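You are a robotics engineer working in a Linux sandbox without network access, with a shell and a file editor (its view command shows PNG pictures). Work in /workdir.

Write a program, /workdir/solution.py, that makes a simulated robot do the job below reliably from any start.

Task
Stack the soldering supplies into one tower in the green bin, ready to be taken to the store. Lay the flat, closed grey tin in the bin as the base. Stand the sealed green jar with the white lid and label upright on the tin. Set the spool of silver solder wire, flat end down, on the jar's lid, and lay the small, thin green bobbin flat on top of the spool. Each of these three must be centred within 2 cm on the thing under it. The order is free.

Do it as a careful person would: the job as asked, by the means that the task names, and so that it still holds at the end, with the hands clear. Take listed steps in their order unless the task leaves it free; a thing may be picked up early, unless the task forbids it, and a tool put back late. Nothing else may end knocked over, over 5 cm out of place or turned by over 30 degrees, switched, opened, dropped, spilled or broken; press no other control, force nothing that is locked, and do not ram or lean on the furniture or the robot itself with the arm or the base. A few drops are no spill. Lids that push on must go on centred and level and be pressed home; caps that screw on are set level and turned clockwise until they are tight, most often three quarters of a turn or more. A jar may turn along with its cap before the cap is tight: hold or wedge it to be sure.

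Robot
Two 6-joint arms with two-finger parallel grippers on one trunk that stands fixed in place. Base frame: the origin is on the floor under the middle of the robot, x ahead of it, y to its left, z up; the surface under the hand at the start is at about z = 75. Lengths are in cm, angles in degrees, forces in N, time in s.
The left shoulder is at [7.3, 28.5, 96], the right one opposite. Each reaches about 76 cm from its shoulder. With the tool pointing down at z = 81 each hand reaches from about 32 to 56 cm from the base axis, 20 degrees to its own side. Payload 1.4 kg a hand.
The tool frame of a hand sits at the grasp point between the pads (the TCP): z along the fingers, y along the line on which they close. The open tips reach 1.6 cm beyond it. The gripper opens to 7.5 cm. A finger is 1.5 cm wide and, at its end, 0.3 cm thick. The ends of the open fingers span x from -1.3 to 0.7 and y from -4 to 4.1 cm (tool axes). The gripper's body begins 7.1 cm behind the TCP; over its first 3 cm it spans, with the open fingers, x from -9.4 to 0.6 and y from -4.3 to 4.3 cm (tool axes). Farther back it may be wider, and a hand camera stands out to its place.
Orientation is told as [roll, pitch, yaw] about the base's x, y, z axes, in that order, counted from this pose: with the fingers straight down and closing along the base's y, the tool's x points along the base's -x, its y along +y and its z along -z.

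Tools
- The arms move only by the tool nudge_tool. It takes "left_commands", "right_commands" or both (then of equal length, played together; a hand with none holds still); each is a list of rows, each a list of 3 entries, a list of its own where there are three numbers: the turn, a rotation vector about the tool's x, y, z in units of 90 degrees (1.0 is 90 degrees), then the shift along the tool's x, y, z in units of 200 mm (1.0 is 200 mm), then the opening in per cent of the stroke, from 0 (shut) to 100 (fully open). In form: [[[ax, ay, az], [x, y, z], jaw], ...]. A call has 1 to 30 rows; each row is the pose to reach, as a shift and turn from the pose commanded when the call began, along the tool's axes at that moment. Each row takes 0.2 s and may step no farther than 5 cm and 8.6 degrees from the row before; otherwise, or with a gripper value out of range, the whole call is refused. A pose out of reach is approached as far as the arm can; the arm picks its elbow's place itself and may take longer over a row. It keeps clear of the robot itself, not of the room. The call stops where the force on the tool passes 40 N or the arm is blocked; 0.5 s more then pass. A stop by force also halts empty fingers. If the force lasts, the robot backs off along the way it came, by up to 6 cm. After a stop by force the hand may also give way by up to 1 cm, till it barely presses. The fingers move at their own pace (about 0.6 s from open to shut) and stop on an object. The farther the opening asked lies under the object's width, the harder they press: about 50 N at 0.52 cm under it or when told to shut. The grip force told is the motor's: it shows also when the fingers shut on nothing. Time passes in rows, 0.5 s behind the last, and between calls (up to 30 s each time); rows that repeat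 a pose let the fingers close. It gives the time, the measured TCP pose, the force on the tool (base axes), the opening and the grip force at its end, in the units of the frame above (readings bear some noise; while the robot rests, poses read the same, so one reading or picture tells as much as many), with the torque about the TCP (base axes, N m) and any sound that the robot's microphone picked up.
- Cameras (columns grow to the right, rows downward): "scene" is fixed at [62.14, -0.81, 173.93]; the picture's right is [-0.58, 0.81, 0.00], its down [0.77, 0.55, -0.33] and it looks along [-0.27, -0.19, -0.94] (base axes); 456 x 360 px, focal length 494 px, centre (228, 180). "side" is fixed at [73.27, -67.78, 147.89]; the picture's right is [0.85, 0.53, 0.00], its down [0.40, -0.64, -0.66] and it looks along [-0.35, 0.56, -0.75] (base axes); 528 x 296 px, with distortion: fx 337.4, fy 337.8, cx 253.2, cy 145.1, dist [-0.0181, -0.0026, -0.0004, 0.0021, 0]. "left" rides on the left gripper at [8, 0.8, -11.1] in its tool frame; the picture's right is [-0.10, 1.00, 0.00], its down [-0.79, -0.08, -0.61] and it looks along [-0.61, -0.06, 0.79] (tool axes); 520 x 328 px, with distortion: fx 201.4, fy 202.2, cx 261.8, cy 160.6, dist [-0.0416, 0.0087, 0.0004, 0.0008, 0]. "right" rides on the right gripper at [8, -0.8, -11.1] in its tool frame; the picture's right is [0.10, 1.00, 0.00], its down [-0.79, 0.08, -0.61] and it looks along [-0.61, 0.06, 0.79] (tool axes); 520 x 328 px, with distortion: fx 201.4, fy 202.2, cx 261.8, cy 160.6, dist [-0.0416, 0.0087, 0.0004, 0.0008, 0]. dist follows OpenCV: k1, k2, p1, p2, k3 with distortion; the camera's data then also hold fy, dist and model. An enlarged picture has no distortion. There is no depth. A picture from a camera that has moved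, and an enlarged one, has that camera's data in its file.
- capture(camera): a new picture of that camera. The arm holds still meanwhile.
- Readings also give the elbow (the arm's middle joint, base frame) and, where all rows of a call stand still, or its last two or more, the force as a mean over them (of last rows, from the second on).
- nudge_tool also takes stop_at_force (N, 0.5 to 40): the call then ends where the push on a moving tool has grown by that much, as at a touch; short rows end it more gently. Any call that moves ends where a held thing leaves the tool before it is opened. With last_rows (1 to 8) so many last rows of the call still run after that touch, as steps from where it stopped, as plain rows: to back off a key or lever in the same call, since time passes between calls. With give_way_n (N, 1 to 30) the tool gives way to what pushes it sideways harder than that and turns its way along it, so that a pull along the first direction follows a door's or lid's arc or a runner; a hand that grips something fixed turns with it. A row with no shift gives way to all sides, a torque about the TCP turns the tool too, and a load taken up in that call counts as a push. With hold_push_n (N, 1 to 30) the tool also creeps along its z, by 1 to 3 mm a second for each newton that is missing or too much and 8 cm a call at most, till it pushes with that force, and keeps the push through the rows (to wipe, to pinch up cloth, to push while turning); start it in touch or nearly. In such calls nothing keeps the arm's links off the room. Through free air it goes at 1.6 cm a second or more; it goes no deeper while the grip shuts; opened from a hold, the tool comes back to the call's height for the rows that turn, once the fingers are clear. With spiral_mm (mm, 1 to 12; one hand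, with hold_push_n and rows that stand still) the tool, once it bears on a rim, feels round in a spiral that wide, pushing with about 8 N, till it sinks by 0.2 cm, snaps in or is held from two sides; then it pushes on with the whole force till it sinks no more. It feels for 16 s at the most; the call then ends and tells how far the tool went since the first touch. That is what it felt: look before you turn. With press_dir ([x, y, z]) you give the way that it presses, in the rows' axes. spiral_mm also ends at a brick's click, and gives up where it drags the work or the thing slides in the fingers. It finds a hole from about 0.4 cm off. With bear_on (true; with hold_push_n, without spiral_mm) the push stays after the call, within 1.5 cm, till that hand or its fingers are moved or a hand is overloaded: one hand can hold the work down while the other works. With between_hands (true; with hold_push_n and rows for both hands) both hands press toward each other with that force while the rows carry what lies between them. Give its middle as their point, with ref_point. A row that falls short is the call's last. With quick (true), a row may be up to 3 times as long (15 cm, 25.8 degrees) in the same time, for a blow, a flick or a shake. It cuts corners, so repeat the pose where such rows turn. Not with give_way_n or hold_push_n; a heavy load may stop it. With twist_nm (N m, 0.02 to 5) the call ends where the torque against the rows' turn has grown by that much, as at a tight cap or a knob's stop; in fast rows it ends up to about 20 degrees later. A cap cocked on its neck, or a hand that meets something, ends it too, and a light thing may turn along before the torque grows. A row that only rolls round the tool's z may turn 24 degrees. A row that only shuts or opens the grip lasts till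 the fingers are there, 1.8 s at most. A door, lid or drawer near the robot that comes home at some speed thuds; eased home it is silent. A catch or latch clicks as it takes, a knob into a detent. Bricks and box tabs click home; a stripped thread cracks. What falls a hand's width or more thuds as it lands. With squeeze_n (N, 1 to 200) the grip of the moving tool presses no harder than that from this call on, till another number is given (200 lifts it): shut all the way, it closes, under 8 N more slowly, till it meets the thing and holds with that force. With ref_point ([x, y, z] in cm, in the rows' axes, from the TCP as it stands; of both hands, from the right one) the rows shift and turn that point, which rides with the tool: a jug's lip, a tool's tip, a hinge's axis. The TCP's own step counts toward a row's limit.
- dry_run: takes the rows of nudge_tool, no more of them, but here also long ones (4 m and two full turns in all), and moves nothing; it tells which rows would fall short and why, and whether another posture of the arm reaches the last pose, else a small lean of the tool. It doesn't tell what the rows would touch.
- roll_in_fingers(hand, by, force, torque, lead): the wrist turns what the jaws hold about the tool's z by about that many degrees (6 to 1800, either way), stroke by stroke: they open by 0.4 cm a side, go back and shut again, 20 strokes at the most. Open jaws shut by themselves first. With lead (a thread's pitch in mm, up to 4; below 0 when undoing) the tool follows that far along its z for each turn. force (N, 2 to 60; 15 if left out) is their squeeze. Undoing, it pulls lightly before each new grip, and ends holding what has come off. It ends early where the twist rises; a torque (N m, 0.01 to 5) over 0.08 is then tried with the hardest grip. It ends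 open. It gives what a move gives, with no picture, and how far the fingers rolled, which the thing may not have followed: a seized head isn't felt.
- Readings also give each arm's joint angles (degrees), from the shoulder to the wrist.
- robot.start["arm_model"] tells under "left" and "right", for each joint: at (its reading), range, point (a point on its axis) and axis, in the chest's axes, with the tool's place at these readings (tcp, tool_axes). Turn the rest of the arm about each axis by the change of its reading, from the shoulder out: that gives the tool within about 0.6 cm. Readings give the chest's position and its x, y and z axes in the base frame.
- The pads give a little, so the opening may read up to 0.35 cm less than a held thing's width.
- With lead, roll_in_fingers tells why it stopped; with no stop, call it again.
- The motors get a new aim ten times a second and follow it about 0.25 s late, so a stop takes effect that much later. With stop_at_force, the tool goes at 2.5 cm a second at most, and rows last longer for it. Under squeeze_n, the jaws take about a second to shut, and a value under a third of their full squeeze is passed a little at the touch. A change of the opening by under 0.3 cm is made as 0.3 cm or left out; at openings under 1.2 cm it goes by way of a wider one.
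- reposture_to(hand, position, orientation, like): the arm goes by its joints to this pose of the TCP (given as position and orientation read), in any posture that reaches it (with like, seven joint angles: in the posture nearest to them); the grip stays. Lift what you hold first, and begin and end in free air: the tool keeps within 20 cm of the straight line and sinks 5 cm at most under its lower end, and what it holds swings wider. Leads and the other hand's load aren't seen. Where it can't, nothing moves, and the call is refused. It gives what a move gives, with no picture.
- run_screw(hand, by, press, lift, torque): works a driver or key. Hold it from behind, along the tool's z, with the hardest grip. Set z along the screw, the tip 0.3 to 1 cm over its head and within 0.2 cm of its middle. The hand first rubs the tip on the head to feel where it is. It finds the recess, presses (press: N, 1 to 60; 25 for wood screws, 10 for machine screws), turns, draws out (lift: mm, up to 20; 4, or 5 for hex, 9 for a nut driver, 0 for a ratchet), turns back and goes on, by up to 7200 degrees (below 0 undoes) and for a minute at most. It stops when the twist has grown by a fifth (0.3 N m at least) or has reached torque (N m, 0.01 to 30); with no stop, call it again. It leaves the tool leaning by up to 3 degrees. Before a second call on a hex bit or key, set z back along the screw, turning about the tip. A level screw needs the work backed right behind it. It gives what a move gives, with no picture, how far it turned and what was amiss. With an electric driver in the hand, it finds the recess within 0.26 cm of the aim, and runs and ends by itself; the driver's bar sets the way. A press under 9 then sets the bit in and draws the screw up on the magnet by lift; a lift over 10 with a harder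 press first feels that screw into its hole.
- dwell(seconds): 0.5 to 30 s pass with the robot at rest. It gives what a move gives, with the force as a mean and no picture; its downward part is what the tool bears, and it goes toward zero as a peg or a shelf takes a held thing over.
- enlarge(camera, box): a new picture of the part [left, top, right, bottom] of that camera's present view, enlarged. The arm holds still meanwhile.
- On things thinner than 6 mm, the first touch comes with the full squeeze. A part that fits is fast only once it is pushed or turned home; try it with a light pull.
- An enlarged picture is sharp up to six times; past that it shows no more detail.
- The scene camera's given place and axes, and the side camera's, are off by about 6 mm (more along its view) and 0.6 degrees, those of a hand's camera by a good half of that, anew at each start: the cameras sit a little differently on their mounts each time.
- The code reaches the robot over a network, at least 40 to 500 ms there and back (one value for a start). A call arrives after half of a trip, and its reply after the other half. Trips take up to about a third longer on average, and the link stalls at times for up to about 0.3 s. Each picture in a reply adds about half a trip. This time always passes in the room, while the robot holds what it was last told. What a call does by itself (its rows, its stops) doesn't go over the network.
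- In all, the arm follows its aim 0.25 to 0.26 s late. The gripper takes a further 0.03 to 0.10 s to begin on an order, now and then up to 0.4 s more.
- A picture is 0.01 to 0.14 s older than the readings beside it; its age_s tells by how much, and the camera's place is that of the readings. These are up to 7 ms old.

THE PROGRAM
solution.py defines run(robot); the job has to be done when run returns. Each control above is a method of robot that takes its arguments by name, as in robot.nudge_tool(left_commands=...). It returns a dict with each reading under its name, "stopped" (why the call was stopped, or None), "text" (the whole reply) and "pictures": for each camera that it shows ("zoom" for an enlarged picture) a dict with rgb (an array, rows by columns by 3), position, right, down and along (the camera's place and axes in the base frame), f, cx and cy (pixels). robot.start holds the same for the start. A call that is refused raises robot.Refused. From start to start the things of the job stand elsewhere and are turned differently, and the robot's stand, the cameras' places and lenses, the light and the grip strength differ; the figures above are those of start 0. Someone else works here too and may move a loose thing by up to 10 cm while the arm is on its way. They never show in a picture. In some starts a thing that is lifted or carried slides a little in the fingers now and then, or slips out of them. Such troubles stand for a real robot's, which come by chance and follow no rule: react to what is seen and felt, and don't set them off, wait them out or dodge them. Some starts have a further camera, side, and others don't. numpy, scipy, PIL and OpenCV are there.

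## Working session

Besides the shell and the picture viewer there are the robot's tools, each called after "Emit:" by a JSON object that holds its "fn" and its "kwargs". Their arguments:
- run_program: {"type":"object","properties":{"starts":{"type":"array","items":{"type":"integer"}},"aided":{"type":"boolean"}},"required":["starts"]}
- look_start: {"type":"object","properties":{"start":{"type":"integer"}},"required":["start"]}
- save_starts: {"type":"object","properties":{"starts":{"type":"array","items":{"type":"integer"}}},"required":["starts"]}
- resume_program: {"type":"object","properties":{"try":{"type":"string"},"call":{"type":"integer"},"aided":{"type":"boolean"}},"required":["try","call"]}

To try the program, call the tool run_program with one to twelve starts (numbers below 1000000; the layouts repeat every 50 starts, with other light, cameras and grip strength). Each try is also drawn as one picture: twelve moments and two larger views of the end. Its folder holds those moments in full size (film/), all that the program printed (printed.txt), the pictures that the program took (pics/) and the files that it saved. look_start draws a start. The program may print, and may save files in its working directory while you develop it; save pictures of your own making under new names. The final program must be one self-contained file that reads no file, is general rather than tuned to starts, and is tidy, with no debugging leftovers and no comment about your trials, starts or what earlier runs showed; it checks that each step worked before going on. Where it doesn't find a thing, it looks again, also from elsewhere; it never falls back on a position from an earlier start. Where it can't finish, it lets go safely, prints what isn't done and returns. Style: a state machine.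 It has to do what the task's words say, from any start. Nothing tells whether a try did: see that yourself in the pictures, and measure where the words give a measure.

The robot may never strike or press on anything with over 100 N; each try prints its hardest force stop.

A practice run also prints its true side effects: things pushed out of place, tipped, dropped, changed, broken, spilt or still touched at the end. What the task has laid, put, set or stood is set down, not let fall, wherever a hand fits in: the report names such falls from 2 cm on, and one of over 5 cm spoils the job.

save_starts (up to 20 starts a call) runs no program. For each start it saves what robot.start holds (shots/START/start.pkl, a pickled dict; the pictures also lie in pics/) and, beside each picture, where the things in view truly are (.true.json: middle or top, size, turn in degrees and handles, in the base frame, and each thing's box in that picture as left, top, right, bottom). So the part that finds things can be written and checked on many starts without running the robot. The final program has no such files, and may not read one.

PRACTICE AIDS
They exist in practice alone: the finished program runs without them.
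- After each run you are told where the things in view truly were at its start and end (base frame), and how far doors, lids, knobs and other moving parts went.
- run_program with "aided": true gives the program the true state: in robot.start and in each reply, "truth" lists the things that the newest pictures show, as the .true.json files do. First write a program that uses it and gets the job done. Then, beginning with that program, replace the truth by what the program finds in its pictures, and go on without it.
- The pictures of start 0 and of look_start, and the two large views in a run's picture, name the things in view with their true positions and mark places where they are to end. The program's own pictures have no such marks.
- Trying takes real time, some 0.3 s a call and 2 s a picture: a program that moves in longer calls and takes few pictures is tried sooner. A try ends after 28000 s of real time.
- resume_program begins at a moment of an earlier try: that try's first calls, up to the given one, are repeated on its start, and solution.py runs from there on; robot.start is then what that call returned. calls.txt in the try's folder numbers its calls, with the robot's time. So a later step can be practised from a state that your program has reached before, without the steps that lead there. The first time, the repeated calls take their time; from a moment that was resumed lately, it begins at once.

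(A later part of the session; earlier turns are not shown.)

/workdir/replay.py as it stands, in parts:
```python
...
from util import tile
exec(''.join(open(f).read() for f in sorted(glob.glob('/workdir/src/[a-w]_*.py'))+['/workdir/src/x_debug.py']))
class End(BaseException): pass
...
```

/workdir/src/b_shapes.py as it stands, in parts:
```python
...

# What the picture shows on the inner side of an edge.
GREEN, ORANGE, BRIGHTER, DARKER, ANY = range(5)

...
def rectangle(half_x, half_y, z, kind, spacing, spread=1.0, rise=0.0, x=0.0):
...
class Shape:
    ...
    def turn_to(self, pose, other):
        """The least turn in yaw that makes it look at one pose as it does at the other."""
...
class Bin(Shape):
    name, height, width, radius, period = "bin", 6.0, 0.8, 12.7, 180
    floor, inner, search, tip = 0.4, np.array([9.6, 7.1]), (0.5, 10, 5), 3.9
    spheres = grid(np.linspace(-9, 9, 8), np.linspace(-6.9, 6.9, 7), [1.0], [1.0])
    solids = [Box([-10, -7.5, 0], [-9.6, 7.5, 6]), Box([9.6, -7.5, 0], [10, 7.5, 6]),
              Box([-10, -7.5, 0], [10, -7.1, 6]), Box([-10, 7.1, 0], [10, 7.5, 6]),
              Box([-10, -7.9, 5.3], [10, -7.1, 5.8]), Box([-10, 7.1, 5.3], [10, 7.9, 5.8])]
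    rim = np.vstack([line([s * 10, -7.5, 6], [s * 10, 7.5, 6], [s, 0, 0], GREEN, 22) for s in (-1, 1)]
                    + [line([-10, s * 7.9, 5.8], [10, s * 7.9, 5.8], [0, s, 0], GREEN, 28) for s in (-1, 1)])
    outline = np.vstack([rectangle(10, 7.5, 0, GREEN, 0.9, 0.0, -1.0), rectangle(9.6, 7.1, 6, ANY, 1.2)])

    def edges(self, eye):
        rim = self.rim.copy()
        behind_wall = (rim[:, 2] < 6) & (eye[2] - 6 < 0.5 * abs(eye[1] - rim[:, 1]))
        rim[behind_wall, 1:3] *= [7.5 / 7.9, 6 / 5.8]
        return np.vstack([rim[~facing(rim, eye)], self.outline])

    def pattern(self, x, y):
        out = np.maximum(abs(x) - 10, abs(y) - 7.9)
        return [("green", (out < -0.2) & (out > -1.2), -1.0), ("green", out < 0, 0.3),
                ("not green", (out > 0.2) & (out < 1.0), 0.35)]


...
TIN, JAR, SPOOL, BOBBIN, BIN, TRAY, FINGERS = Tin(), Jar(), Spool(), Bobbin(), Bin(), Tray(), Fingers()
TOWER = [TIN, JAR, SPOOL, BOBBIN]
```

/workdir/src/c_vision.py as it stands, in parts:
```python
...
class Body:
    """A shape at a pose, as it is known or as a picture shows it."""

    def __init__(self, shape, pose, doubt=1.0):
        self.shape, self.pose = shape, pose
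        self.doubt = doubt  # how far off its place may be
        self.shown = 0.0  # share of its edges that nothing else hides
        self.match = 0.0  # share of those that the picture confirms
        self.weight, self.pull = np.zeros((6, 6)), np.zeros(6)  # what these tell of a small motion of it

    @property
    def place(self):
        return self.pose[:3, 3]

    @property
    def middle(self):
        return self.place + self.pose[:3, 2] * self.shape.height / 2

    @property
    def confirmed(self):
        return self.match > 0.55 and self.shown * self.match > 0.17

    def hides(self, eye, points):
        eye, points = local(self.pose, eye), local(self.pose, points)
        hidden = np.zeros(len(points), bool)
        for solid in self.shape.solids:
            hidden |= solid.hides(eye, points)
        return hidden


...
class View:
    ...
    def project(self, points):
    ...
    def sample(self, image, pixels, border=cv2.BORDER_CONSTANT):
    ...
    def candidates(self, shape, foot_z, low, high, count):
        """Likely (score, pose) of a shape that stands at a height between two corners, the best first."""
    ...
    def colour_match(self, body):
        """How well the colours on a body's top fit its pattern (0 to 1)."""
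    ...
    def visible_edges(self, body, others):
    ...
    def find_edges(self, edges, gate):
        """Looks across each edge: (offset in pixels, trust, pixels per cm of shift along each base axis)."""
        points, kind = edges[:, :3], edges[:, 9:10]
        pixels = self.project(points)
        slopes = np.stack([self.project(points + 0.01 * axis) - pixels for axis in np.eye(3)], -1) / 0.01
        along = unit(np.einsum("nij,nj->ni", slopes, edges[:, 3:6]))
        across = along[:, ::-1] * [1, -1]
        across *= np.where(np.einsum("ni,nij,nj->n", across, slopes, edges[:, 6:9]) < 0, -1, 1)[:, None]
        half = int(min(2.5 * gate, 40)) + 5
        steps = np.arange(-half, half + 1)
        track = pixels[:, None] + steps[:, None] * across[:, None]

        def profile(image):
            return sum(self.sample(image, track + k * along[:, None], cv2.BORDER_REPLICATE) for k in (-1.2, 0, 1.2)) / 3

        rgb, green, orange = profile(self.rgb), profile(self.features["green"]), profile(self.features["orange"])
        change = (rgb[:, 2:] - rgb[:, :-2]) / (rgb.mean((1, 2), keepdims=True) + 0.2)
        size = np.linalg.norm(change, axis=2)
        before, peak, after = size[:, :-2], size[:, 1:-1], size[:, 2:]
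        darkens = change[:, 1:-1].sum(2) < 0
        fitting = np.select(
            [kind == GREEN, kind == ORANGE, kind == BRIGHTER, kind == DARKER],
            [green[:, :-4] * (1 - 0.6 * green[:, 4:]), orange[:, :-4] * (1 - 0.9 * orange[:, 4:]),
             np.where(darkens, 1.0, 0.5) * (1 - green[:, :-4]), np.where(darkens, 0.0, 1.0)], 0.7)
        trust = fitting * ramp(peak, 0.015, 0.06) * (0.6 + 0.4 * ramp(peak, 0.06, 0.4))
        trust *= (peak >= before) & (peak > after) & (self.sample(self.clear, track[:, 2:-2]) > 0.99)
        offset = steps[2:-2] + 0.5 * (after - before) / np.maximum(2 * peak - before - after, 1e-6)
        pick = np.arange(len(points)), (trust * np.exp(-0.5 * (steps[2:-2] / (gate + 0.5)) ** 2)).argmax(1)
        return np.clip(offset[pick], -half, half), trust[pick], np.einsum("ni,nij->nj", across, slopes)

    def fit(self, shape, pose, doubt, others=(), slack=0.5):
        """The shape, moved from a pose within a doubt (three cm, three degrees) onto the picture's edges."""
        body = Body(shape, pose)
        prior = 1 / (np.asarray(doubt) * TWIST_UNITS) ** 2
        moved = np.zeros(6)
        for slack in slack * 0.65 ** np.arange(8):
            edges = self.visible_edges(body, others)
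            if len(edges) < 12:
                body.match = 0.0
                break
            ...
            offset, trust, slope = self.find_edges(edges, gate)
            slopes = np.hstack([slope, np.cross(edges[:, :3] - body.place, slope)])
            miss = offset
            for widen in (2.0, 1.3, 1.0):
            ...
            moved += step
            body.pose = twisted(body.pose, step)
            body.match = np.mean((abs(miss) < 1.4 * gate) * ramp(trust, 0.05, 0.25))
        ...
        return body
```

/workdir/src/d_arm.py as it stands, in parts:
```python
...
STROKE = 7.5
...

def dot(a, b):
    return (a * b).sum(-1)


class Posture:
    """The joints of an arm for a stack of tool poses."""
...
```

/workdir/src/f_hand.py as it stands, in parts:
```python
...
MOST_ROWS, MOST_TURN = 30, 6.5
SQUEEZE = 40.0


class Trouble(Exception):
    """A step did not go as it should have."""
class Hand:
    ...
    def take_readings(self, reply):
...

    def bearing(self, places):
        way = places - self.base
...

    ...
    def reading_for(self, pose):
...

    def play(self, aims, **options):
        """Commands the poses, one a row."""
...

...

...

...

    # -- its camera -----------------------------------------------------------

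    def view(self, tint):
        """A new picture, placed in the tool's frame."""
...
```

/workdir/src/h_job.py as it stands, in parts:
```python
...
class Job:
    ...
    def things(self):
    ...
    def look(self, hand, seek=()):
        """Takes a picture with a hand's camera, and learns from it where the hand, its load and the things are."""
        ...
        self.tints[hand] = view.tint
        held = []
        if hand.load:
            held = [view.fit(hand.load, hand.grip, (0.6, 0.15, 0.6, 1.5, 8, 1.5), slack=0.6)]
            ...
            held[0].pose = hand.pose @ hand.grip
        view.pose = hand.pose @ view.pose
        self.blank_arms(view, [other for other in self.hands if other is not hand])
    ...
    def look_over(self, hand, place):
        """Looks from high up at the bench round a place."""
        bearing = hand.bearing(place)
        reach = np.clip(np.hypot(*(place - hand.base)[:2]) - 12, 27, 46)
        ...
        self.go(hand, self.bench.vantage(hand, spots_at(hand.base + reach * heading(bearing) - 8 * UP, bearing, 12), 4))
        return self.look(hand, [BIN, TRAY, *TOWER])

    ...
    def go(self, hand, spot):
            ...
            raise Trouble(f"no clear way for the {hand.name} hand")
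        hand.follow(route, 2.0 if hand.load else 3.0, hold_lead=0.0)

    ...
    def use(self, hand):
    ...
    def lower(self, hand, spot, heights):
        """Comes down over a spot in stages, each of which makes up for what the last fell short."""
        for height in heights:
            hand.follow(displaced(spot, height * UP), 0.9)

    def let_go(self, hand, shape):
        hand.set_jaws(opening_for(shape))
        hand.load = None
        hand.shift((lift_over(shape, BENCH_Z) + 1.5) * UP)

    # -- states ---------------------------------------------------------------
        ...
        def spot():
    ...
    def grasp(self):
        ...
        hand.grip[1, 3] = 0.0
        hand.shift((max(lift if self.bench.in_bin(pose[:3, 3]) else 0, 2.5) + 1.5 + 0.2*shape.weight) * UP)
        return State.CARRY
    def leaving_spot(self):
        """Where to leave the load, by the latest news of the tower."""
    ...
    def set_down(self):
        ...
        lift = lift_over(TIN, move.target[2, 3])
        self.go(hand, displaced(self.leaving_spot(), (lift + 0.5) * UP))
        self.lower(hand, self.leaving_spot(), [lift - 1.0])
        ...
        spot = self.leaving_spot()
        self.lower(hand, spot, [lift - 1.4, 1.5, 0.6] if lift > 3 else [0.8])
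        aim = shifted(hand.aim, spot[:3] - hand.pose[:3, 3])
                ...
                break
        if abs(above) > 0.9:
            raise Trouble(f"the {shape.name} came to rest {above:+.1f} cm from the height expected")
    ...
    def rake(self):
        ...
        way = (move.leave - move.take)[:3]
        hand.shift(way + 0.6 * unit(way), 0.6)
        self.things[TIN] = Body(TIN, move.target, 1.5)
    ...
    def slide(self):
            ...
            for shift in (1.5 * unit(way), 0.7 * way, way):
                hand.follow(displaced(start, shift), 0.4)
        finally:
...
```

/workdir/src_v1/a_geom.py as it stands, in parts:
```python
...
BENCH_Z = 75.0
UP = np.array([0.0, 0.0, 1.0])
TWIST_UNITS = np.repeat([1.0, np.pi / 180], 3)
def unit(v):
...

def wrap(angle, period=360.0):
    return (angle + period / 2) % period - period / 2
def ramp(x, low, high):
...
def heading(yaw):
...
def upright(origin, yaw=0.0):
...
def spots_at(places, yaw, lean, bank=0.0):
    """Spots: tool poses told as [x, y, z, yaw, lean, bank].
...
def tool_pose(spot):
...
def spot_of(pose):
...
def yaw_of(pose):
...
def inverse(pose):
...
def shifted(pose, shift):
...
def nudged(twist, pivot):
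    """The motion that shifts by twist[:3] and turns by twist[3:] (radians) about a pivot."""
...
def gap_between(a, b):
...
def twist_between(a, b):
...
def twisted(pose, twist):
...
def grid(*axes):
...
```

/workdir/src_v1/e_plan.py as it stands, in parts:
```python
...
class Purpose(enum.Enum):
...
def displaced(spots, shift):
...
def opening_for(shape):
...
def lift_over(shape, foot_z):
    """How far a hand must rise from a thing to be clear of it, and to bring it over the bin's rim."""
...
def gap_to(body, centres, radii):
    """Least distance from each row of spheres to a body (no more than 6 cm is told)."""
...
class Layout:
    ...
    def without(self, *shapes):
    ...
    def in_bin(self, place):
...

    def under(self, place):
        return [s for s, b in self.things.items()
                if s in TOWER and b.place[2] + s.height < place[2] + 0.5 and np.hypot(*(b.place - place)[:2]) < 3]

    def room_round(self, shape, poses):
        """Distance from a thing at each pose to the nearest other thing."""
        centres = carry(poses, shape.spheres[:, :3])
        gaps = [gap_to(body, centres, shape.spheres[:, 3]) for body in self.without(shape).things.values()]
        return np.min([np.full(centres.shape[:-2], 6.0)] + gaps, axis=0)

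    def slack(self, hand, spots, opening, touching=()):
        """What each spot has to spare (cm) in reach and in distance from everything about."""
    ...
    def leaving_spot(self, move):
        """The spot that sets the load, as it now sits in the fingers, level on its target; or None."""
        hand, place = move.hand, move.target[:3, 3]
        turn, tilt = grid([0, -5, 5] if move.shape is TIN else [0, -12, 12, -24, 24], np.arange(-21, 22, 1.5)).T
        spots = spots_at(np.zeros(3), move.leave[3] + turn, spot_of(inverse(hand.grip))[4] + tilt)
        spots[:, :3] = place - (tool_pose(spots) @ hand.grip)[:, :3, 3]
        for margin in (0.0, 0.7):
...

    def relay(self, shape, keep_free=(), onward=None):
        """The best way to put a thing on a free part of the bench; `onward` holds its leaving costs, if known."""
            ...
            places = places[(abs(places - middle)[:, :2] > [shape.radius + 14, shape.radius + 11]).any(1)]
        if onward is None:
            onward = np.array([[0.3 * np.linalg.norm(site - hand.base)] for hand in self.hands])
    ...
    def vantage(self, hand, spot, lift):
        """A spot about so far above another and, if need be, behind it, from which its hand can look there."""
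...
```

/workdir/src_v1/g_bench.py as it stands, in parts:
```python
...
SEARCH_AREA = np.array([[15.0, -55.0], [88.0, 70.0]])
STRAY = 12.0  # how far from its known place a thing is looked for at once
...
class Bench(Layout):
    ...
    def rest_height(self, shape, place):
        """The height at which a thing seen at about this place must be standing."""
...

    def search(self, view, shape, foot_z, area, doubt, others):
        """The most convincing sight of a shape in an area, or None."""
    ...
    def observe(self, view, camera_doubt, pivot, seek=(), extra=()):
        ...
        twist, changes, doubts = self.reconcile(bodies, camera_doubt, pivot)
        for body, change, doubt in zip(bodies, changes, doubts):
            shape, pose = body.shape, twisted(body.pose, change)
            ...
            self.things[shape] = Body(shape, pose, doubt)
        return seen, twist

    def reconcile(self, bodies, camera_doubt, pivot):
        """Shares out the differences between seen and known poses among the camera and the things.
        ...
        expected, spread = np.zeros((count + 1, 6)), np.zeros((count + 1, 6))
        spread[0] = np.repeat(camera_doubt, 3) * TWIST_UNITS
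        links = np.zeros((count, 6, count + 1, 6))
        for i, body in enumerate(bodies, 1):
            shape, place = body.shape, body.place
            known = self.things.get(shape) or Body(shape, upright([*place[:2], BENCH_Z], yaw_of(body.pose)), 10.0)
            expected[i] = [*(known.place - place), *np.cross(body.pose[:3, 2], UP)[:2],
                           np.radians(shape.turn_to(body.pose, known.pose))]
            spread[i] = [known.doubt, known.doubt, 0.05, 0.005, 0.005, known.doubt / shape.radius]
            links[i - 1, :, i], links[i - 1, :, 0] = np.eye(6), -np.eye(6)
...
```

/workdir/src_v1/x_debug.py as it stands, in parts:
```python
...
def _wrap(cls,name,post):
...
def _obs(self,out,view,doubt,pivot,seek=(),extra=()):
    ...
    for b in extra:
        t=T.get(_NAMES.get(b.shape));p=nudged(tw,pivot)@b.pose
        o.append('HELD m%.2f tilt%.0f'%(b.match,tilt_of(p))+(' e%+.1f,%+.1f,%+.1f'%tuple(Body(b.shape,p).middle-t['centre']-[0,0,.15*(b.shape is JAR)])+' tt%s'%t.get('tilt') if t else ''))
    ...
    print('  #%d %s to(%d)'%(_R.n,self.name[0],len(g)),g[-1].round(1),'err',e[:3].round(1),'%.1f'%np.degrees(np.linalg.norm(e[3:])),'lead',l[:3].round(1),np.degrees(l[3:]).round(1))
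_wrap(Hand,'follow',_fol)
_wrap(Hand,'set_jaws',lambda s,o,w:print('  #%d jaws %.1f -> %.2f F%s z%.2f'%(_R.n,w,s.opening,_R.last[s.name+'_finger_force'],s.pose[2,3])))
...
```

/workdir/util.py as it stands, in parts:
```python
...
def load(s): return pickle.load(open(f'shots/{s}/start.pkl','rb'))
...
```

```bash
cd /workdir && cat > ed.py <<'E'
def sub(p,old,new,n=1):
    p='/workdir/src/'+p;s=open(p).read()
    assert s.count(old)>=1 and (n==0 or s.count(old)==n),(p,s.count(old),old[:60])
    open(p,'w').write(s.replace(old,new))
def between(p,a,b,new):
    """replaces from the start of a up to (not including) b"""
    p='/workdir/src/'+p;s=open(p).read()
    i=s.index(a);j=s.index(b,i+1) if b else len(s)
    open(p,'w').write(s[:i]+new+s[j:])
E
python3 - <<'E'
from ed import *
# ---- vision
sub('c_vision.py','''    def fit(self, shape, pose, doubt, others=(), slack=0.5):
        """The shape, moved from a pose within a doubt (three cm, three degrees) onto the picture's edges."""
''','''    def rough_turn(self, bodies, pivot, most):
        """The twist about a pivot that brings the camera roughly into line with the bodies' coloured edges."""
        edges = np.vstack([np.zeros((0, 10))] + [self.visible_edges(body, bodies)[::2] for body in bodies])
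        turns = grid(*[np.linspace(-most, most, 13)] * 3)
        back = Rotation.from_rotvec(turns, degrees=True).as_matrix()
        score = -2.0 * dot(turns, turns) / most ** 2
        for kind, name in ((GREEN, "green"), (ORANGE, "orange"), (DARKER, "dark")):
            some = edges[edges[:, 9] == kind]
            if len(some):
                inner, outer = (self.project((some[:, :3] + way * some[:, 6:9] - pivot) @ back + pivot) for way in (-0.7, 0.7))
                step = self.sample(self.features[name], inner) - self.sample(self.features[name], outer)
                score += (step * self.sample(self.clear, inner) * self.sample(self.clear, outer)).sum(1)
        return np.r_[0, 0, 0, np.radians(turns[score.argmax()])]

    def fit(self, shape, pose, doubt, others=(), slack=0.5, hinge=None):
        """The shape, moved from a pose within a doubt (three cm, three degrees) onto the picture's edges.

        It turns about the given hinge, or else about the middle of its foot.
        """
''')
sub('c_vision.py','''            slopes = np.hstack([slope, np.cross(edges[:, :3] - body.place, slope)])
''','''            pivot = body.place if hinge is None else hinge
            slopes = np.hstack([slope, np.cross(edges[:, :3] - pivot, slope)])
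''')
sub('c_vision.py','body.pose = twisted(body.pose, step)','body.pose = nudged(step, pivot) @ body.pose')
sub('d_arm.py','''def dot(a, b):
    return (a * b).sum(-1)


''','')
sub('a_geom.py','''def wrap(''','''def dot(a, b):
    return (a * b).sum(-1)


def wrap(''')
# ---- hand
sub('f_hand.py','''SQUEEZE = 40.0
''','''SQUEEZE = 40.0
JOINT_STIFFNESS = np.array([8000, 8000, 8000, 1000, 1000, 1000])  # N cm per radian
JOINT_FRICTION = np.radians([0.2, 0.75, 0.55, 0.4, 0.35, 0.3])  # how far each joint trails for it
''')
between('f_hand.py','    def play(self','    # -- its camera','''    def play(self, aims, pace, **options):
        """Commands the poses one after the other, with as many rows between them as the pace asks for."""
        path = [self.aim]
        for aim in aims:
            start, (way, turn) = path[-1], gap_between(path[-1], aim)
            count = int(max(way / (1.3 * pace), turn / (1.25 * MOST_TURN))) + 1
            path += [twisted(start, (k + 1) / count * twist_between(start, aim)) for k in range(count)]
        for first in range(1, len(path), MOST_ROWS):
            some = path[first:first + MOST_ROWS]
            steps = inverse(self.aim) @ np.array(some)
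            turns = Rotation.from_matrix(steps[:, :3, :3]).as_rotvec(degrees=True)
            rows = [[(turn / 90).tolist(), (step[:3, 3] / 20).tolist(), 100 * self.jaw / STROKE]
                    for turn, step in zip(turns, steps)]
            reply = self.robot.nudge_tool(**{f"{self.name}_commands": rows}, **options)
            self.take_readings(reply)
            self.aim = self.read if reply["stopped"] else some[-1]
            if reply["stopped"]:
                raise Trouble(f"the {self.name} arm {reply['stopped']}")
            if self.load and not self.holding:
                raise Trouble(f"the {self.load.name} has left the fingers")

    def sag(self, jacobian):
        """How far the load's weight holds each joint back."""
        return jacobian[2] * (self.load.weight if self.load else 0.0) / JOINT_STIFFNESS

    def leads(self, reads):
        """How far the command must be ahead at each of these readings, for the load and the joints' friction."""
        jacobian = Posture(self.base, self.read[None]).jacobian()
        drag = np.linalg.pinv(jacobian) @ twist_between(self.read, self.aim) - self.sag(jacobian)
        for before, read in zip([self.read, *reads], reads):
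            jacobian = Posture(self.base, read[None]).jacobian()
            drag = drag + 2 * np.linalg.pinv(jacobian) @ twist_between(before, read)
            drag = np.clip(drag, -JOINT_FRICTION, JOINT_FRICTION)
            yield jacobian @ (self.sag(jacobian) + drag)

    def readings_along(self, spots, pace):
        corners = np.vstack([spot_of(self.pose), spots])
        legs = np.diff(corners, axis=0)
        rows = np.maximum(np.linalg.norm(legs[:, :3], axis=1) / pace, np.linalg.norm(legs[:, 3:], axis=1) / MOST_TURN)
        marks = np.r_[0, np.cumsum(np.ceil(rows + 1e-6))]
        times = np.unique(np.r_[0.3, np.arange(1, marks[-1] + 1), marks[-1] - 0.3])
        path = tool_pose(np.column_stack([np.interp(times, marks, column) for column in corners.T]))
        return [self.reading_for(pose) for pose in path]

    def follow(self, spots, pace):
        """Goes through the spots in free air, at so many cm a row."""
        self.parked = False
        reads = self.readings_along(spots, pace)
        self.play([twisted(read, lead) for read, lead in zip(reads, self.leads(reads))], pace)
        way, turn = gap_between(reads[-1], self.read)
        if way > 1.6 or turn > 4:  # more than lag explains: the robot counts from another command than `aim`
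            self.aim = twisted(self.aim, twist_between(reads[-1], self.read))

    def go_on(self, spot, pace):
        """Goes on the same way as last, with the lead that the command has proved to need."""
        lead = twist_between(self.read, self.aim)
        self.play([twisted(read, lead) for read in self.readings_along(spot, pace)], pace)

    def shift(self, shift, pace=1.0):
        self.follow(displaced(spot_of(self.pose), shift), pace)

    def bear_down(self, spot):
        """Hands the load's weight over to what is under it; tells how far above the spot the hand comes to rest."""
        jacobian = Posture(self.base, self.read[None]).jacobian()
        aim = twisted(shifted(self.aim, spot[:3] - self.pose[:3, 3]), -jacobian @ self.sag(jacobian))
        for depth in (0.5, 0.9, 1.3, 1.8):
            self.play([shifted(aim, -depth * UP)], 0.35)
            above = self.pose[2, 3] - spot[2]
            if above + depth + 0.2 * self.load.weight > 0.45:
                break
        return above

    def set_jaws(self, opening):
        self.jaw = opening
        self.play([self.aim], 1.0, squeeze_n=SQUEEZE)

''')
sub('f_hand.py','''    def bearing(self, places):''','''    @property
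    def holding(self):
        return self.load is not None and self.load.width - 1.5 < self.opening < self.load.width + 0.8

    def bearing(self, places):''')
s=open('src/f_hand.py').read()
s+='''
    def examine_load(self, view):
        """Finds in such a picture how the load now sits in the fingers."""
        pads = np.array([0, 0, 0.8])
        down = -self.pose[2, :3] * [1, 0, 1]
        best = view.fit(self.load, self.grip, (0.15, 0.1, 0.15, 1.5, 1.5, 1.5), slack=0.2, hinge=pads)
        least = best.match + 0.06
        for sunk, tilt in grid([0, 0.6, 1.2], [0, -12, 12]) if least < 0.98 else []:
            start = nudged(np.r_[sunk * down, 0, np.radians(tilt), 0], pads) @ self.grip
            body = view.fit(self.load, start, (0.5, 0.1, 0.5, 1.5, 8, 1.5), slack=0.4, hinge=pads)
            if body.confirmed and body.match > least:
                best, least = body, body.match
        if best.confirmed:
            self.grip = best.pose
        return best
'''
open('src/f_hand.py','w').write(s)
# ---- bench
between('g_bench.py','    def search(self','        for body, change, doubt in zip','''    def search(self, view, shape, doubt, others):
        """The most convincing sight of a shape round its known place, on the bench or on the tower; or None."""
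        known = self.things.get(shape)
        found = view.candidates(shape, BENCH_Z, *(known.place[:2] + [[-STRAY], [STRAY]] if known else SEARCH_AREA), 3)
        for below in self.without(shape, BIN, TRAY).things.values():
            if shape in TOWER and self.in_bin(below.place):
                found += view.candidates(shape, below.place[2] + below.shape.height, *below.place[:2] + [[-3], [3]], 1)
        best, least = None, 0.33
        for score, pose in found:
            body = view.fit(shape, pose, doubt, others, 1.6 * shape.search[0])
            merit = body.match * view.colour_match(body) * np.sqrt(score) * ramp(body.shown, 0.1, 0.6)
            taken = any(other.shape is not shape and other.shape in TOWER and shape in TOWER and other.match > 0.6
                        and body.place[2] < other.place[2] + other.shape.height - 0.7
                        and other.hides(view.eye, view.eye + 3 * (body.middle - view.eye)[None])[0] for other in others)
            if body.match > 0.62 and merit > least and not taken:
                best, least = body, merit
        return best

    def sight(self, view, camera_doubt, pivot, seek, extra):
        """The things as this picture shows them: each looked for where it is known to be, then round about."""
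        shift, turn = camera_doubt
        seen = {}
        for shape, known in self.things.items():
            off = np.hypot(shift, np.radians(turn) * np.linalg.norm(known.place - pivot))
            aside = np.hypot(off, known.doubt)
            doubt = (aside, aside, off, turn, turn, turn + 30 * known.doubt / shape.radius)
            seen[shape] = view.fit(shape, known.pose, doubt, [*self.things.values(), *extra], min(1.3 * aside, 1.5))
        for shape in [BIN, TRAY, *TOWER]:
            body = seen.get(shape)
            if (body and body.match > 0.72) or not (shape in seek or (body and body.shown > 0.4)):
                continue
            others = [b if b.match > 0.6 else self.things[s] for s, b in seen.items()] + list(extra)
            found = self.search(view, shape, (0.5, 0.5, max(shift, 0.3 * turn), turn, turn, 8), others)
            if found and (not body or found.match > body.match):
                seen[shape] = found
        return seen

    def observe(self, view, camera_doubt, pivot, seek=(), riding=()):
        """Brings the known places up to date from a picture; `riding` are bodies that move with the camera.

        Returns how each thing looked, and the twist about the pivot by which the camera's pose was off.
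        """
        shift, turn = camera_doubt
        total = np.zeros(6)
        twist = view.rough_turn(self.things.values(), pivot, 2.2 * turn) if turn > 1.5 else total
        for _ in range(3):
            total = total + twist
            for rider in [view, *riding]:
                rider.pose = nudged(twist, pivot) @ rider.pose
            seen = self.sight(view, (shift, min(turn, 1.5)), pivot, seek, riding)
            bodies = sorted((b for b in seen.values() if b.confirmed), key=lambda b: (b.shape is not BIN, b.place[2]))
            twist, changes, doubts = self.reconcile(bodies, camera_doubt, pivot, total)
            if (abs(twist / TWIST_UNITS) < [0.7, 0.7, 0.7, 1.2, 1.2, 1.2]).all():
                break
''')
sub('g_bench.py','        return seen, twist\n','        return seen, total + twist\n')
sub('g_bench.py','def reconcile(self, bodies, camera_doubt, pivot):','def reconcile(self, bodies, camera_doubt, pivot, camera_moved):')
sub('g_bench.py','''        spread[0] = np.repeat(camera_doubt, 3) * TWIST_UNITS
''','''        expected[0], spread[0] = -camera_moved, np.repeat(camera_doubt, 3) * TWIST_UNITS
''')
sub('g_bench.py','''            known = self.things.get(shape) or Body(shape, upright([*place[:2], BENCH_Z], yaw_of(body.pose)), 10.0)
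            expected[i] = [*(known.place - place), *np.cross(body.pose[:3, 2], UP)[:2],
                           np.radians(shape.turn_to(body.pose, known.pose))]
''','''            known = self.things.get(shape) or Body(shape, body.pose, 10.0)
            expected[i] = [*(known.place - place)[:2], self.rest_height(shape, place) - place[2],
                           *np.cross(body.pose[:3, 2], UP)[:2], np.radians(shape.turn_to(body.pose, known.pose))]
''')
# ---- plan
between('e_plan.py','    def under(self','    def room_round','''    def under(self, place):
        """The things that bear one standing at a place."""
        return [s for s, b in self.things.items() if s in TOWER and b.place[2] + s.height < place[2] + 0.5
                and gap_to(b, np.array([[*place[:2], b.middle[2]]]), 0.0) < 0.5]

    def over(self, shape):
        """The things that stand on one, the topmost first."""
        above = [s for s, b in self.things.items() if s in TOWER and shape in self.under(b.place)]
        return sorted(above, key=lambda s: -self.things[s].place[2])

''')
sub('e_plan.py','''        hand, place = move.hand, move.target[:3, 3]
''','''        hand, place = move.hand, move.target[:3, 3]
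        if self.without(*self.under(place)).room_round(move.shape, move.target[None])[0] < 0:
            return None
''')
between('e_plan.py','    def relay(self','        if onward is None:','''    def free_places(self, shape, keep_free=()):
        places = grid(np.arange(max(self.furniture.front + shape.radius + 3, 28), 58, 4), np.arange(-36, 37, 4), [BENCH_Z])
        for middle in [self.things[BIN].place, *keep_free]:
            places = places[(abs(places - middle)[:, :2] > [shape.radius + 14, shape.radius + 11]).any(1)]
        return places

    def put_away(self, move):
        """The move, changed so that the load goes onto the nearest free part of the bench; or None."""
        places = self.free_places(move.shape)
        poses = upright(places, move.hand.bearing(places))
        cost = np.linalg.norm(places - move.hand.pose[:3, 3], axis=1) + 3 * (6 - self.room_round(move.shape, poses)) ** 2
        for target in poses[np.argsort(cost)[:40]]:
            leave = spots_at(target[:3, 3], yaw_of(target), move.leave[4])
            other = dataclasses.replace(move, purpose=Purpose.RELAY, leave=leave, target=target)
            if self.leaving_spot(other) is not None:
                return other
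        return None

    def relay(self, shape, keep_free=(), onward=None):
        """The best way to put a thing on a free part of the bench; `onward` holds its leaving costs, if known."""
        here, site, places = self.things[shape].place, self.things[BIN].place, self.free_places(shape, keep_free)
''')
# ---- job
between('h_job.py','        held = []\n','        view.pose = hand.pose @ view.pose','''        held = [hand.examine_load(view)] if hand.load else []
        for body in held:
            body.pose = hand.pose @ hand.grip
''')
between('h_job.py','        bearing = hand.bearing(place)','        return self.look(hand, [BIN','''        bearing, distance = hand.bearing(place), np.hypot(*(place - hand.base)[:2])
        over = hand.base + np.clip(distance - 5, 27, 47) * heading(bearing) - 8 * UP
        self.use(hand)
        self.go(hand, self.bench.vantage(hand, spots_at(over, bearing, 8 + 20 * ramp(distance, 45, 70)), 4))
''')
sub('h_job.py','hand.follow(route, 2.0 if hand.load else 3.0, hold_lead=0.0)','hand.follow(route, 2.0 if hand.load else 3.0)')
sub('h_job.py','hand.follow(displaced(spot, height * UP), 0.9)','hand.go_on(displaced(spot, height * UP), 0.9)')
sub('h_job.py','''        hand.set_jaws(opening_for(shape))
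        hand.load = None
''','''        hand.load = None
        hand.set_jaws(opening_for(shape))
''')
sub('h_job.py','(lift_over(shape, BENCH_Z) + 1.5) * UP','(lift_over(shape, BENCH_Z) + 0.5) * UP')
sub('h_job.py',' + 1.5 + 0.2*shape.weight) * UP)',' + 0.5) * UP)')
between('h_job.py','        self.lower(hand, spot, [lift - 1.4','        if abs(above) > 0.9','''        self.lower(hand, spot, [lift - 1.4, 1.5, 0.3] if lift > 3 else [0.9, 0.3])
        above = hand.bear_down(spot)
''')
sub('h_job.py','hand.follow(displaced(start, shift), 0.4)','hand.go_on(displaced(start, shift), 0.4)')
sub('h_job.py','hand.shift(way + 0.6 * unit(way), 0.6)','hand.go_on(displaced(spot_of(hand.pose), way + 0.6 * unit(way)), 0.6)')
sub('x_debug.py',"_wrap(Hand,'follow',_fol)","_wrap(Hand,'follow',_fol);_wrap(Hand,'go_on',_fol)\n_wrap(Hand,'bear_down',lambda s,o,p:print('  #%d down'%_R.n,(s.pose[:3,3]-p[:3]).round(2),(spot_of(s.pose)-p)[3:].round(1)))")
sub('x_debug.py',"p=nudged(tw,pivot)@b.pose","p=b.pose")
E
python3 replay.py 10 | grep -E "look|END" | cut -c1-220
```

```text
  #3 look [-0.  -0.  -0.6] [ 0.1 -0.1 -0. ] bin m0.90 s1.0 | tin m0.92 s1.0 e+1.4,-1.1 | jar m0.84 s1.0 e+0.9,-1.2 | spo m0.79 s1.0 e+0.6,-1.1 | bob m0.96 s1.0 e+1.2,-1.1
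  #4 look [ 0.4 -0.5  0.1] [ 0.4 -0.3  0. ] bin m0.65 s1.0 | tin m0.89 s1.0 e+0.9,-0.3 | jar m0.74 s1.0 e+0.9,-0.4 | bob m0.95 s1.0 e+1.0,-0.4 | spo m0.80 s1.0 e+0.9,-0.4 | tra m1.00 s1.0
  #6 look [ 0.5  1.  -0.1] [3.5 1.9 1.4] bin m0.71 s0.8 e-1.7,+0.4 | tin m0.80 s0.9 e+1.2,-1.2 | jar m0.78 s0.7 e+0.6,-0.9 | bob m0.87 s0.2 e+1.0,-0.9 | tra m1.00 s0.3
  #9 look [-0.3 -0.8 -0.3] [ 0.5 -1.  -2.5] bin m0.81 s0.6 e-1.4,+1.5 | tin m0.88 s0.8 e+1.1,-1.4 | jar m0.84 s1.0 e+0.6,-0.7 | bob m0.83 s0.2 e+1.0,-0.9 | spo m0.92 s1.0 e+1.4,-0.5 | tra m0.72 s0.7
  #11 look [0.8 0.2 0.2] [1.7 1.8 1.2] bin m1.00 s0.6 e-1.2,+1.3 | tin m0.86 s1.0 e+0.6,-1.1 | jar m0.84 s1.0 e+0.6,-0.7 | bob m0.97 s0.9 e+0.7,-0.9 | spo? m0.65 s0.3 e+1.4,-0.5 | tra? m0.00 s0.2
  #14 look [ 0.1 -0.  -0. ] [ 0.1  0.2 -0.3] bin? m0.00 s0.1 e-1.2,+1.3 | tin m0.92 s1.0 e+0.6,-1.0 | jar m0.82 s1.0 e+0.7,-0.6 | bob m0.93 s0.2 e+0.7,-0.9 | spo m0.68 s0.3 e+1.1,-0.7
  #21 look [ 0.1  0.1 -0.1] [-1.2 -0.1  0.3] bin m0.76 s0.6 e+0.4,+1.1 | jar m0.88 s0.4 e+0.6,-0.6 | spo m0.93 s1.0 e+0.7,-0.5 | tra m1.00 s0.5 | HELD m0.92 tilt4 e+0.3,-0.8,+0.2 tt3
  #24 look [-0.1  0.   0. ] [-0.1  0.1  0. ] bin m0.85 s0.6 e+0.6,-0.5 | jar m0.84 s0.3 e+0.6,-0.6 | spo m0.95 s1.0 e+0.6,-0.6 | tra m1.00 s0.5 | HELD m0.93 tilt2 e+0.6,-0.6,+0.1 tt2
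  #32 look [-0.1  0.2 -0.1] [-0.1  0.2  0.1] bin m0.88 s0.7 e+0.6,-0.6 | jar m0.92 s0.5 e+0.6,-0.6 | spo m0.91 s1.0 e+0.7,-0.6 | tra m0.97 s0.4 | tin m0.90 s1.0 e+0.6,-0.5
  #34 look [ 0.1 -0.  -0. ] [ 0.1  0.1 -0.1] bin m0.85 s0.6 e+0.6,-0.6 | jar m0.85 s1.0 e+0.6,-0.7 | bob m0.97 s1.0 e+0.6,-0.7 | spo m0.92 s1.0 e+0.7,-0.5 | tra m0.74 s0.5 | tin m0.94 s0.6 e+0.7,-0.6
  #37 look [0.  0.1 0. ] [-0.1 -0.2  0. ] bin m0.82 s0.5 e+0.6,-0.6 | jar m0.85 s1.0 e+0.6,-0.7 | bob m0.96 s1.0 e+0.5,-0.7 | spo m0.92 s1.0 e+0.8,-0.5 | tra m0.62 s0.6 | tin m0.88 s0.3 e+0.7,-0.6
  #44 look [-0.   0.1 -0. ] [-0.5  0.7  0.2] bin m0.99 s0.5 e+0.6,-0.6 | bob? m0.00 s0.1 e+0.5,-0.7 | tra m0.92 s0.6 | tin m0.93 s0.5 e+0.6,-0.5 | HELD m0.93 tilt3 e+0.8,-0.6,+0.0 tt3
  #47 look [-0.1 -0.  -0.1] [-0.1 -0.   0.1] bin m1.00 s0.5 e+0.6,-0.6 | tra m0.97 s0.6 | tin m1.00 s0.7 e+0.7,-0.5 | HELD m0.99 tilt4 e+0.8,-0.5,+0.1 tt4
END (55, 'capture')
```

```bash
cd /workdir && K=3 CROP=130,90,400,260 python3 rshow.py 10 6 9 11 21
```

```text
(no output)
```

View /workdir/pics/a.png

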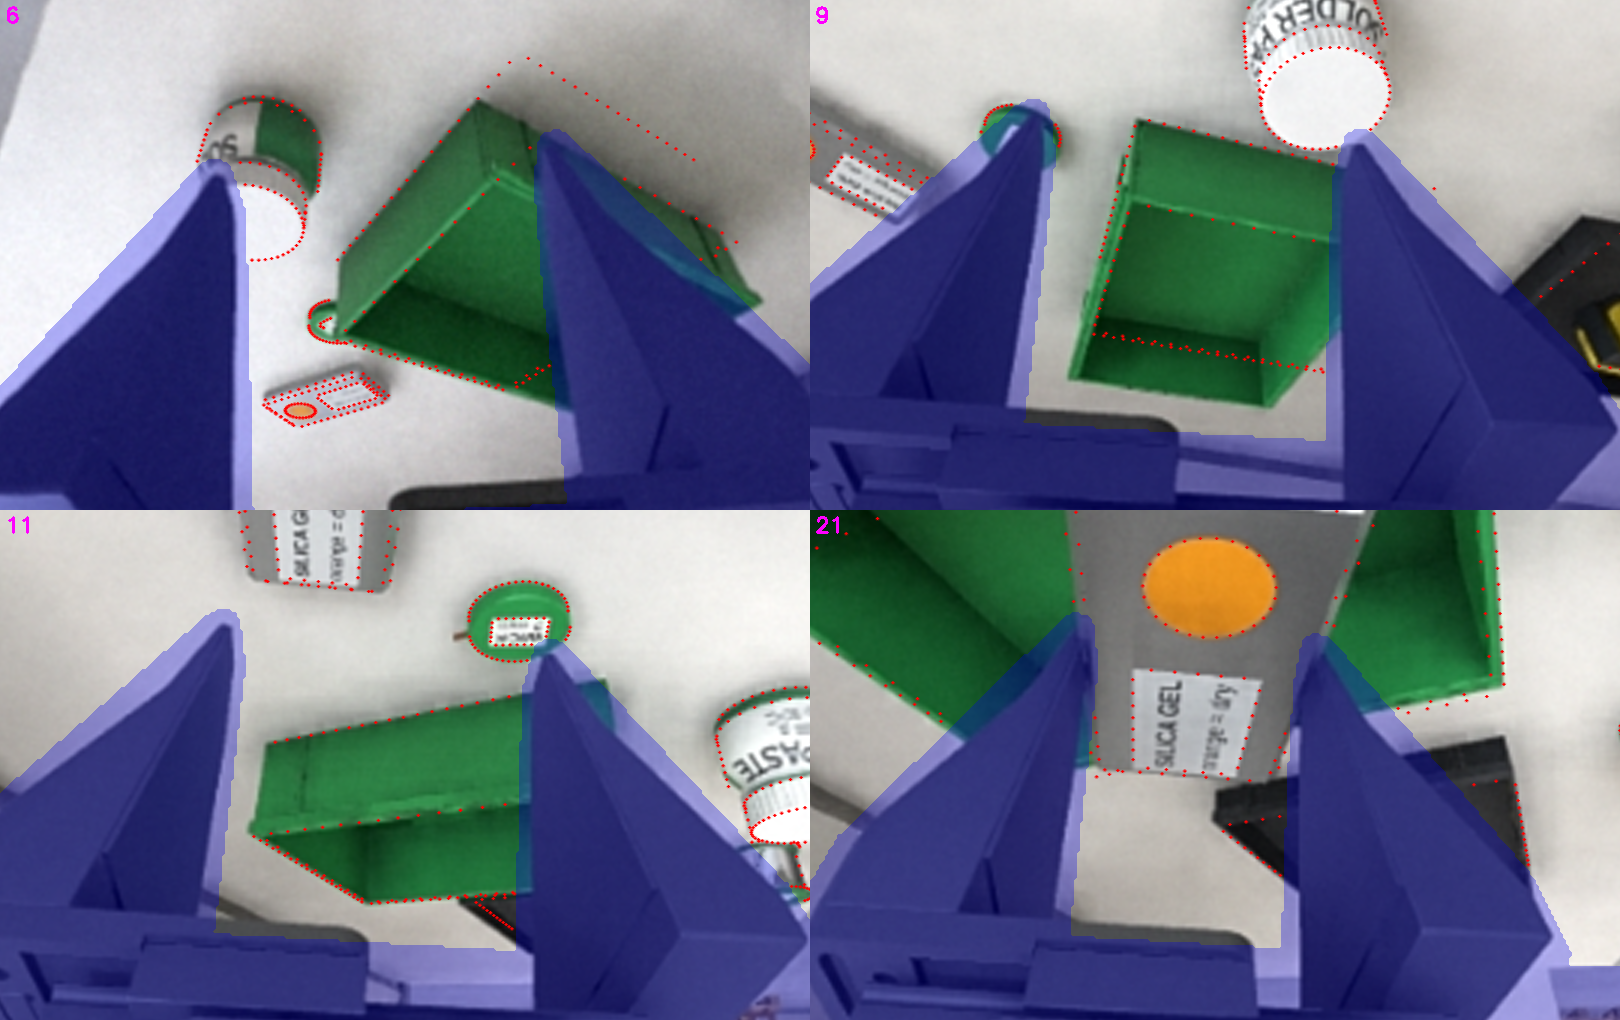

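```bash
cd /workdir && python3 - <<'E'
from ed import *
sub('b_shapes.py','''# What the picture shows on the inner side of an edge.
GREEN, ORANGE, BRIGHTER, DARKER, ANY = range(5)''','''# What the picture shows on the inner side of an edge.
GREEN, GREENER, ORANGE, BRIGHTER, DARKER, ANY = range(6)''')
sub('b_shapes.py','[s, 0, 0], GREEN, 22)','[s, 0, 0], GREENER, 22)')
sub('b_shapes.py','[0, s, 0], GREEN, 28)','[0, s, 0], GREENER, 28)')
sub('b_shapes.py','rectangle(10, 7.5, 0, GREEN,','rectangle(10, 7.5, 0, GREENER,')
between('c_vision.py','        fitting = np.select(','        trust = fitting','''        fitting = np.select(
            [kind == GREEN, kind == GREENER, kind == ORANGE, kind == BRIGHTER, kind == DARKER],
            [green[:, :-4] * (1 - 0.6 * green[:, 4:]), green[:, :-4] * (1 - green[:, 4:]),
             orange[:, :-4] * (1 - 0.9 * orange[:, 4:]), np.where(darkens, 1.0, 0.5) * (1 - green[:, :-4]),
             np.where(darkens, 0.0, 1.0)], 0.7)
''')
sub('c_vision.py','((GREEN, "green"), (ORANGE','((GREEN, "green"), (GREENER, "green"), (ORANGE')
sub('g_bench.py','found.match > body.match):','found.match > body.match + 0.08):')
E
python3 replay.py 10 | grep -E "look|END" | cut -c1-220|head -8;K=3 CROP=130,90,400,260 python3 rshow.py 10 6 9 11 21
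```

```text
  #3 look [-0.  -0.  -0.6] [ 0.1 -0.1 -0. ] bin m0.91 s1.0 | tin m0.92 s1.0 e+1.4,-1.1 | jar m0.84 s1.0 e+0.9,-1.2 | spo m0.79 s1.0 e+0.6,-1.1 | bob m0.96 s1.0 e+1.2,-1.1
  #4 look [ 0.4 -0.7  0.1] [ 0.3 -0.2  0.1] bin m0.62 s1.0 | tin m0.88 s1.0 e+0.8,-0.6 | jar m0.74 s1.0 e+0.8,-0.7 | bob m0.95 s1.0 e+0.8,-0.7 | spo m0.80 s1.0 e+0.8,-0.7 | tra m1.00 s1.0
  #6 look [ 0.5  0.6 -0.2] [4.1 2.3 1.7] bin m0.92 s0.6 e+0.7,-0.7 | tin m0.76 s1.0 e+0.8,-0.5 | jar m0.77 s0.7 e+0.6,-1.0 | bob m0.93 s0.6 e+0.8,-0.6 | tra m1.00 s0.3
  #9 look [ 0.5 -0.7  0.2] [-0.4  2.2 -1.3] bin m0.89 s0.8 e+0.7,-0.6 | tin m0.90 s0.8 e+0.8,-0.8 | jar m0.84 s0.9 e+0.7,-0.6 | bob m0.83 s0.2 e+0.7,-0.6 | spo m0.91 s1.0 e+0.7,-0.7 | tra m0.85 s0.7
  #11 look [ 0.2 -0.2 -0.1] [ 0.6 -0.4  0.5] bin m0.99 s0.6 e+0.7,-0.5 | tin m0.86 s1.0 e+0.7,-0.7 | jar m0.84 s1.0 e+0.6,-0.5 | bob m0.97 s0.9 e+0.7,-0.7 | spo m0.61 s0.3 e+0.7,-0.7 | tra m1.00 s0.3
  #14 look [ 0.  -0.1 -0. ] [ 0.1  0.  -0.1] bin? m1.00 s0.1 e+0.7,-0.5 | tin m0.93 s1.0 e+0.7,-0.7 | jar m0.82 s1.0 e+0.6,-0.4 | bob m0.93 s0.2 e+0.8,-0.7 | spo m0.62 s0.3 e+0.6,-0.8
  #21 look [-0.1 -0.  -0. ] [-0.7 -0.3 -0.1] bin m0.92 s0.6 e+0.7,-0.5 | jar m0.89 s0.4 e+0.6,-0.6 | spo m0.92 s1.0 e+0.7,-0.6 | tra m1.00 s0.5 | HELD m0.92 tilt3 e+0.6,-0.5,+0.1 tt3
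  #24 look [-0. -0.  0.] [-0.  0. -0.] bin m0.85 s0.6 e+0.7,-0.5 | jar m0.81 s0.3 e+0.7,-0.6 | spo m0.93 s1.0 e+0.7,-0.6 | tra m1.00 s0.5 | HELD m0.93 tilt2 e+0.7,-0.5,+0.1 tt2
```

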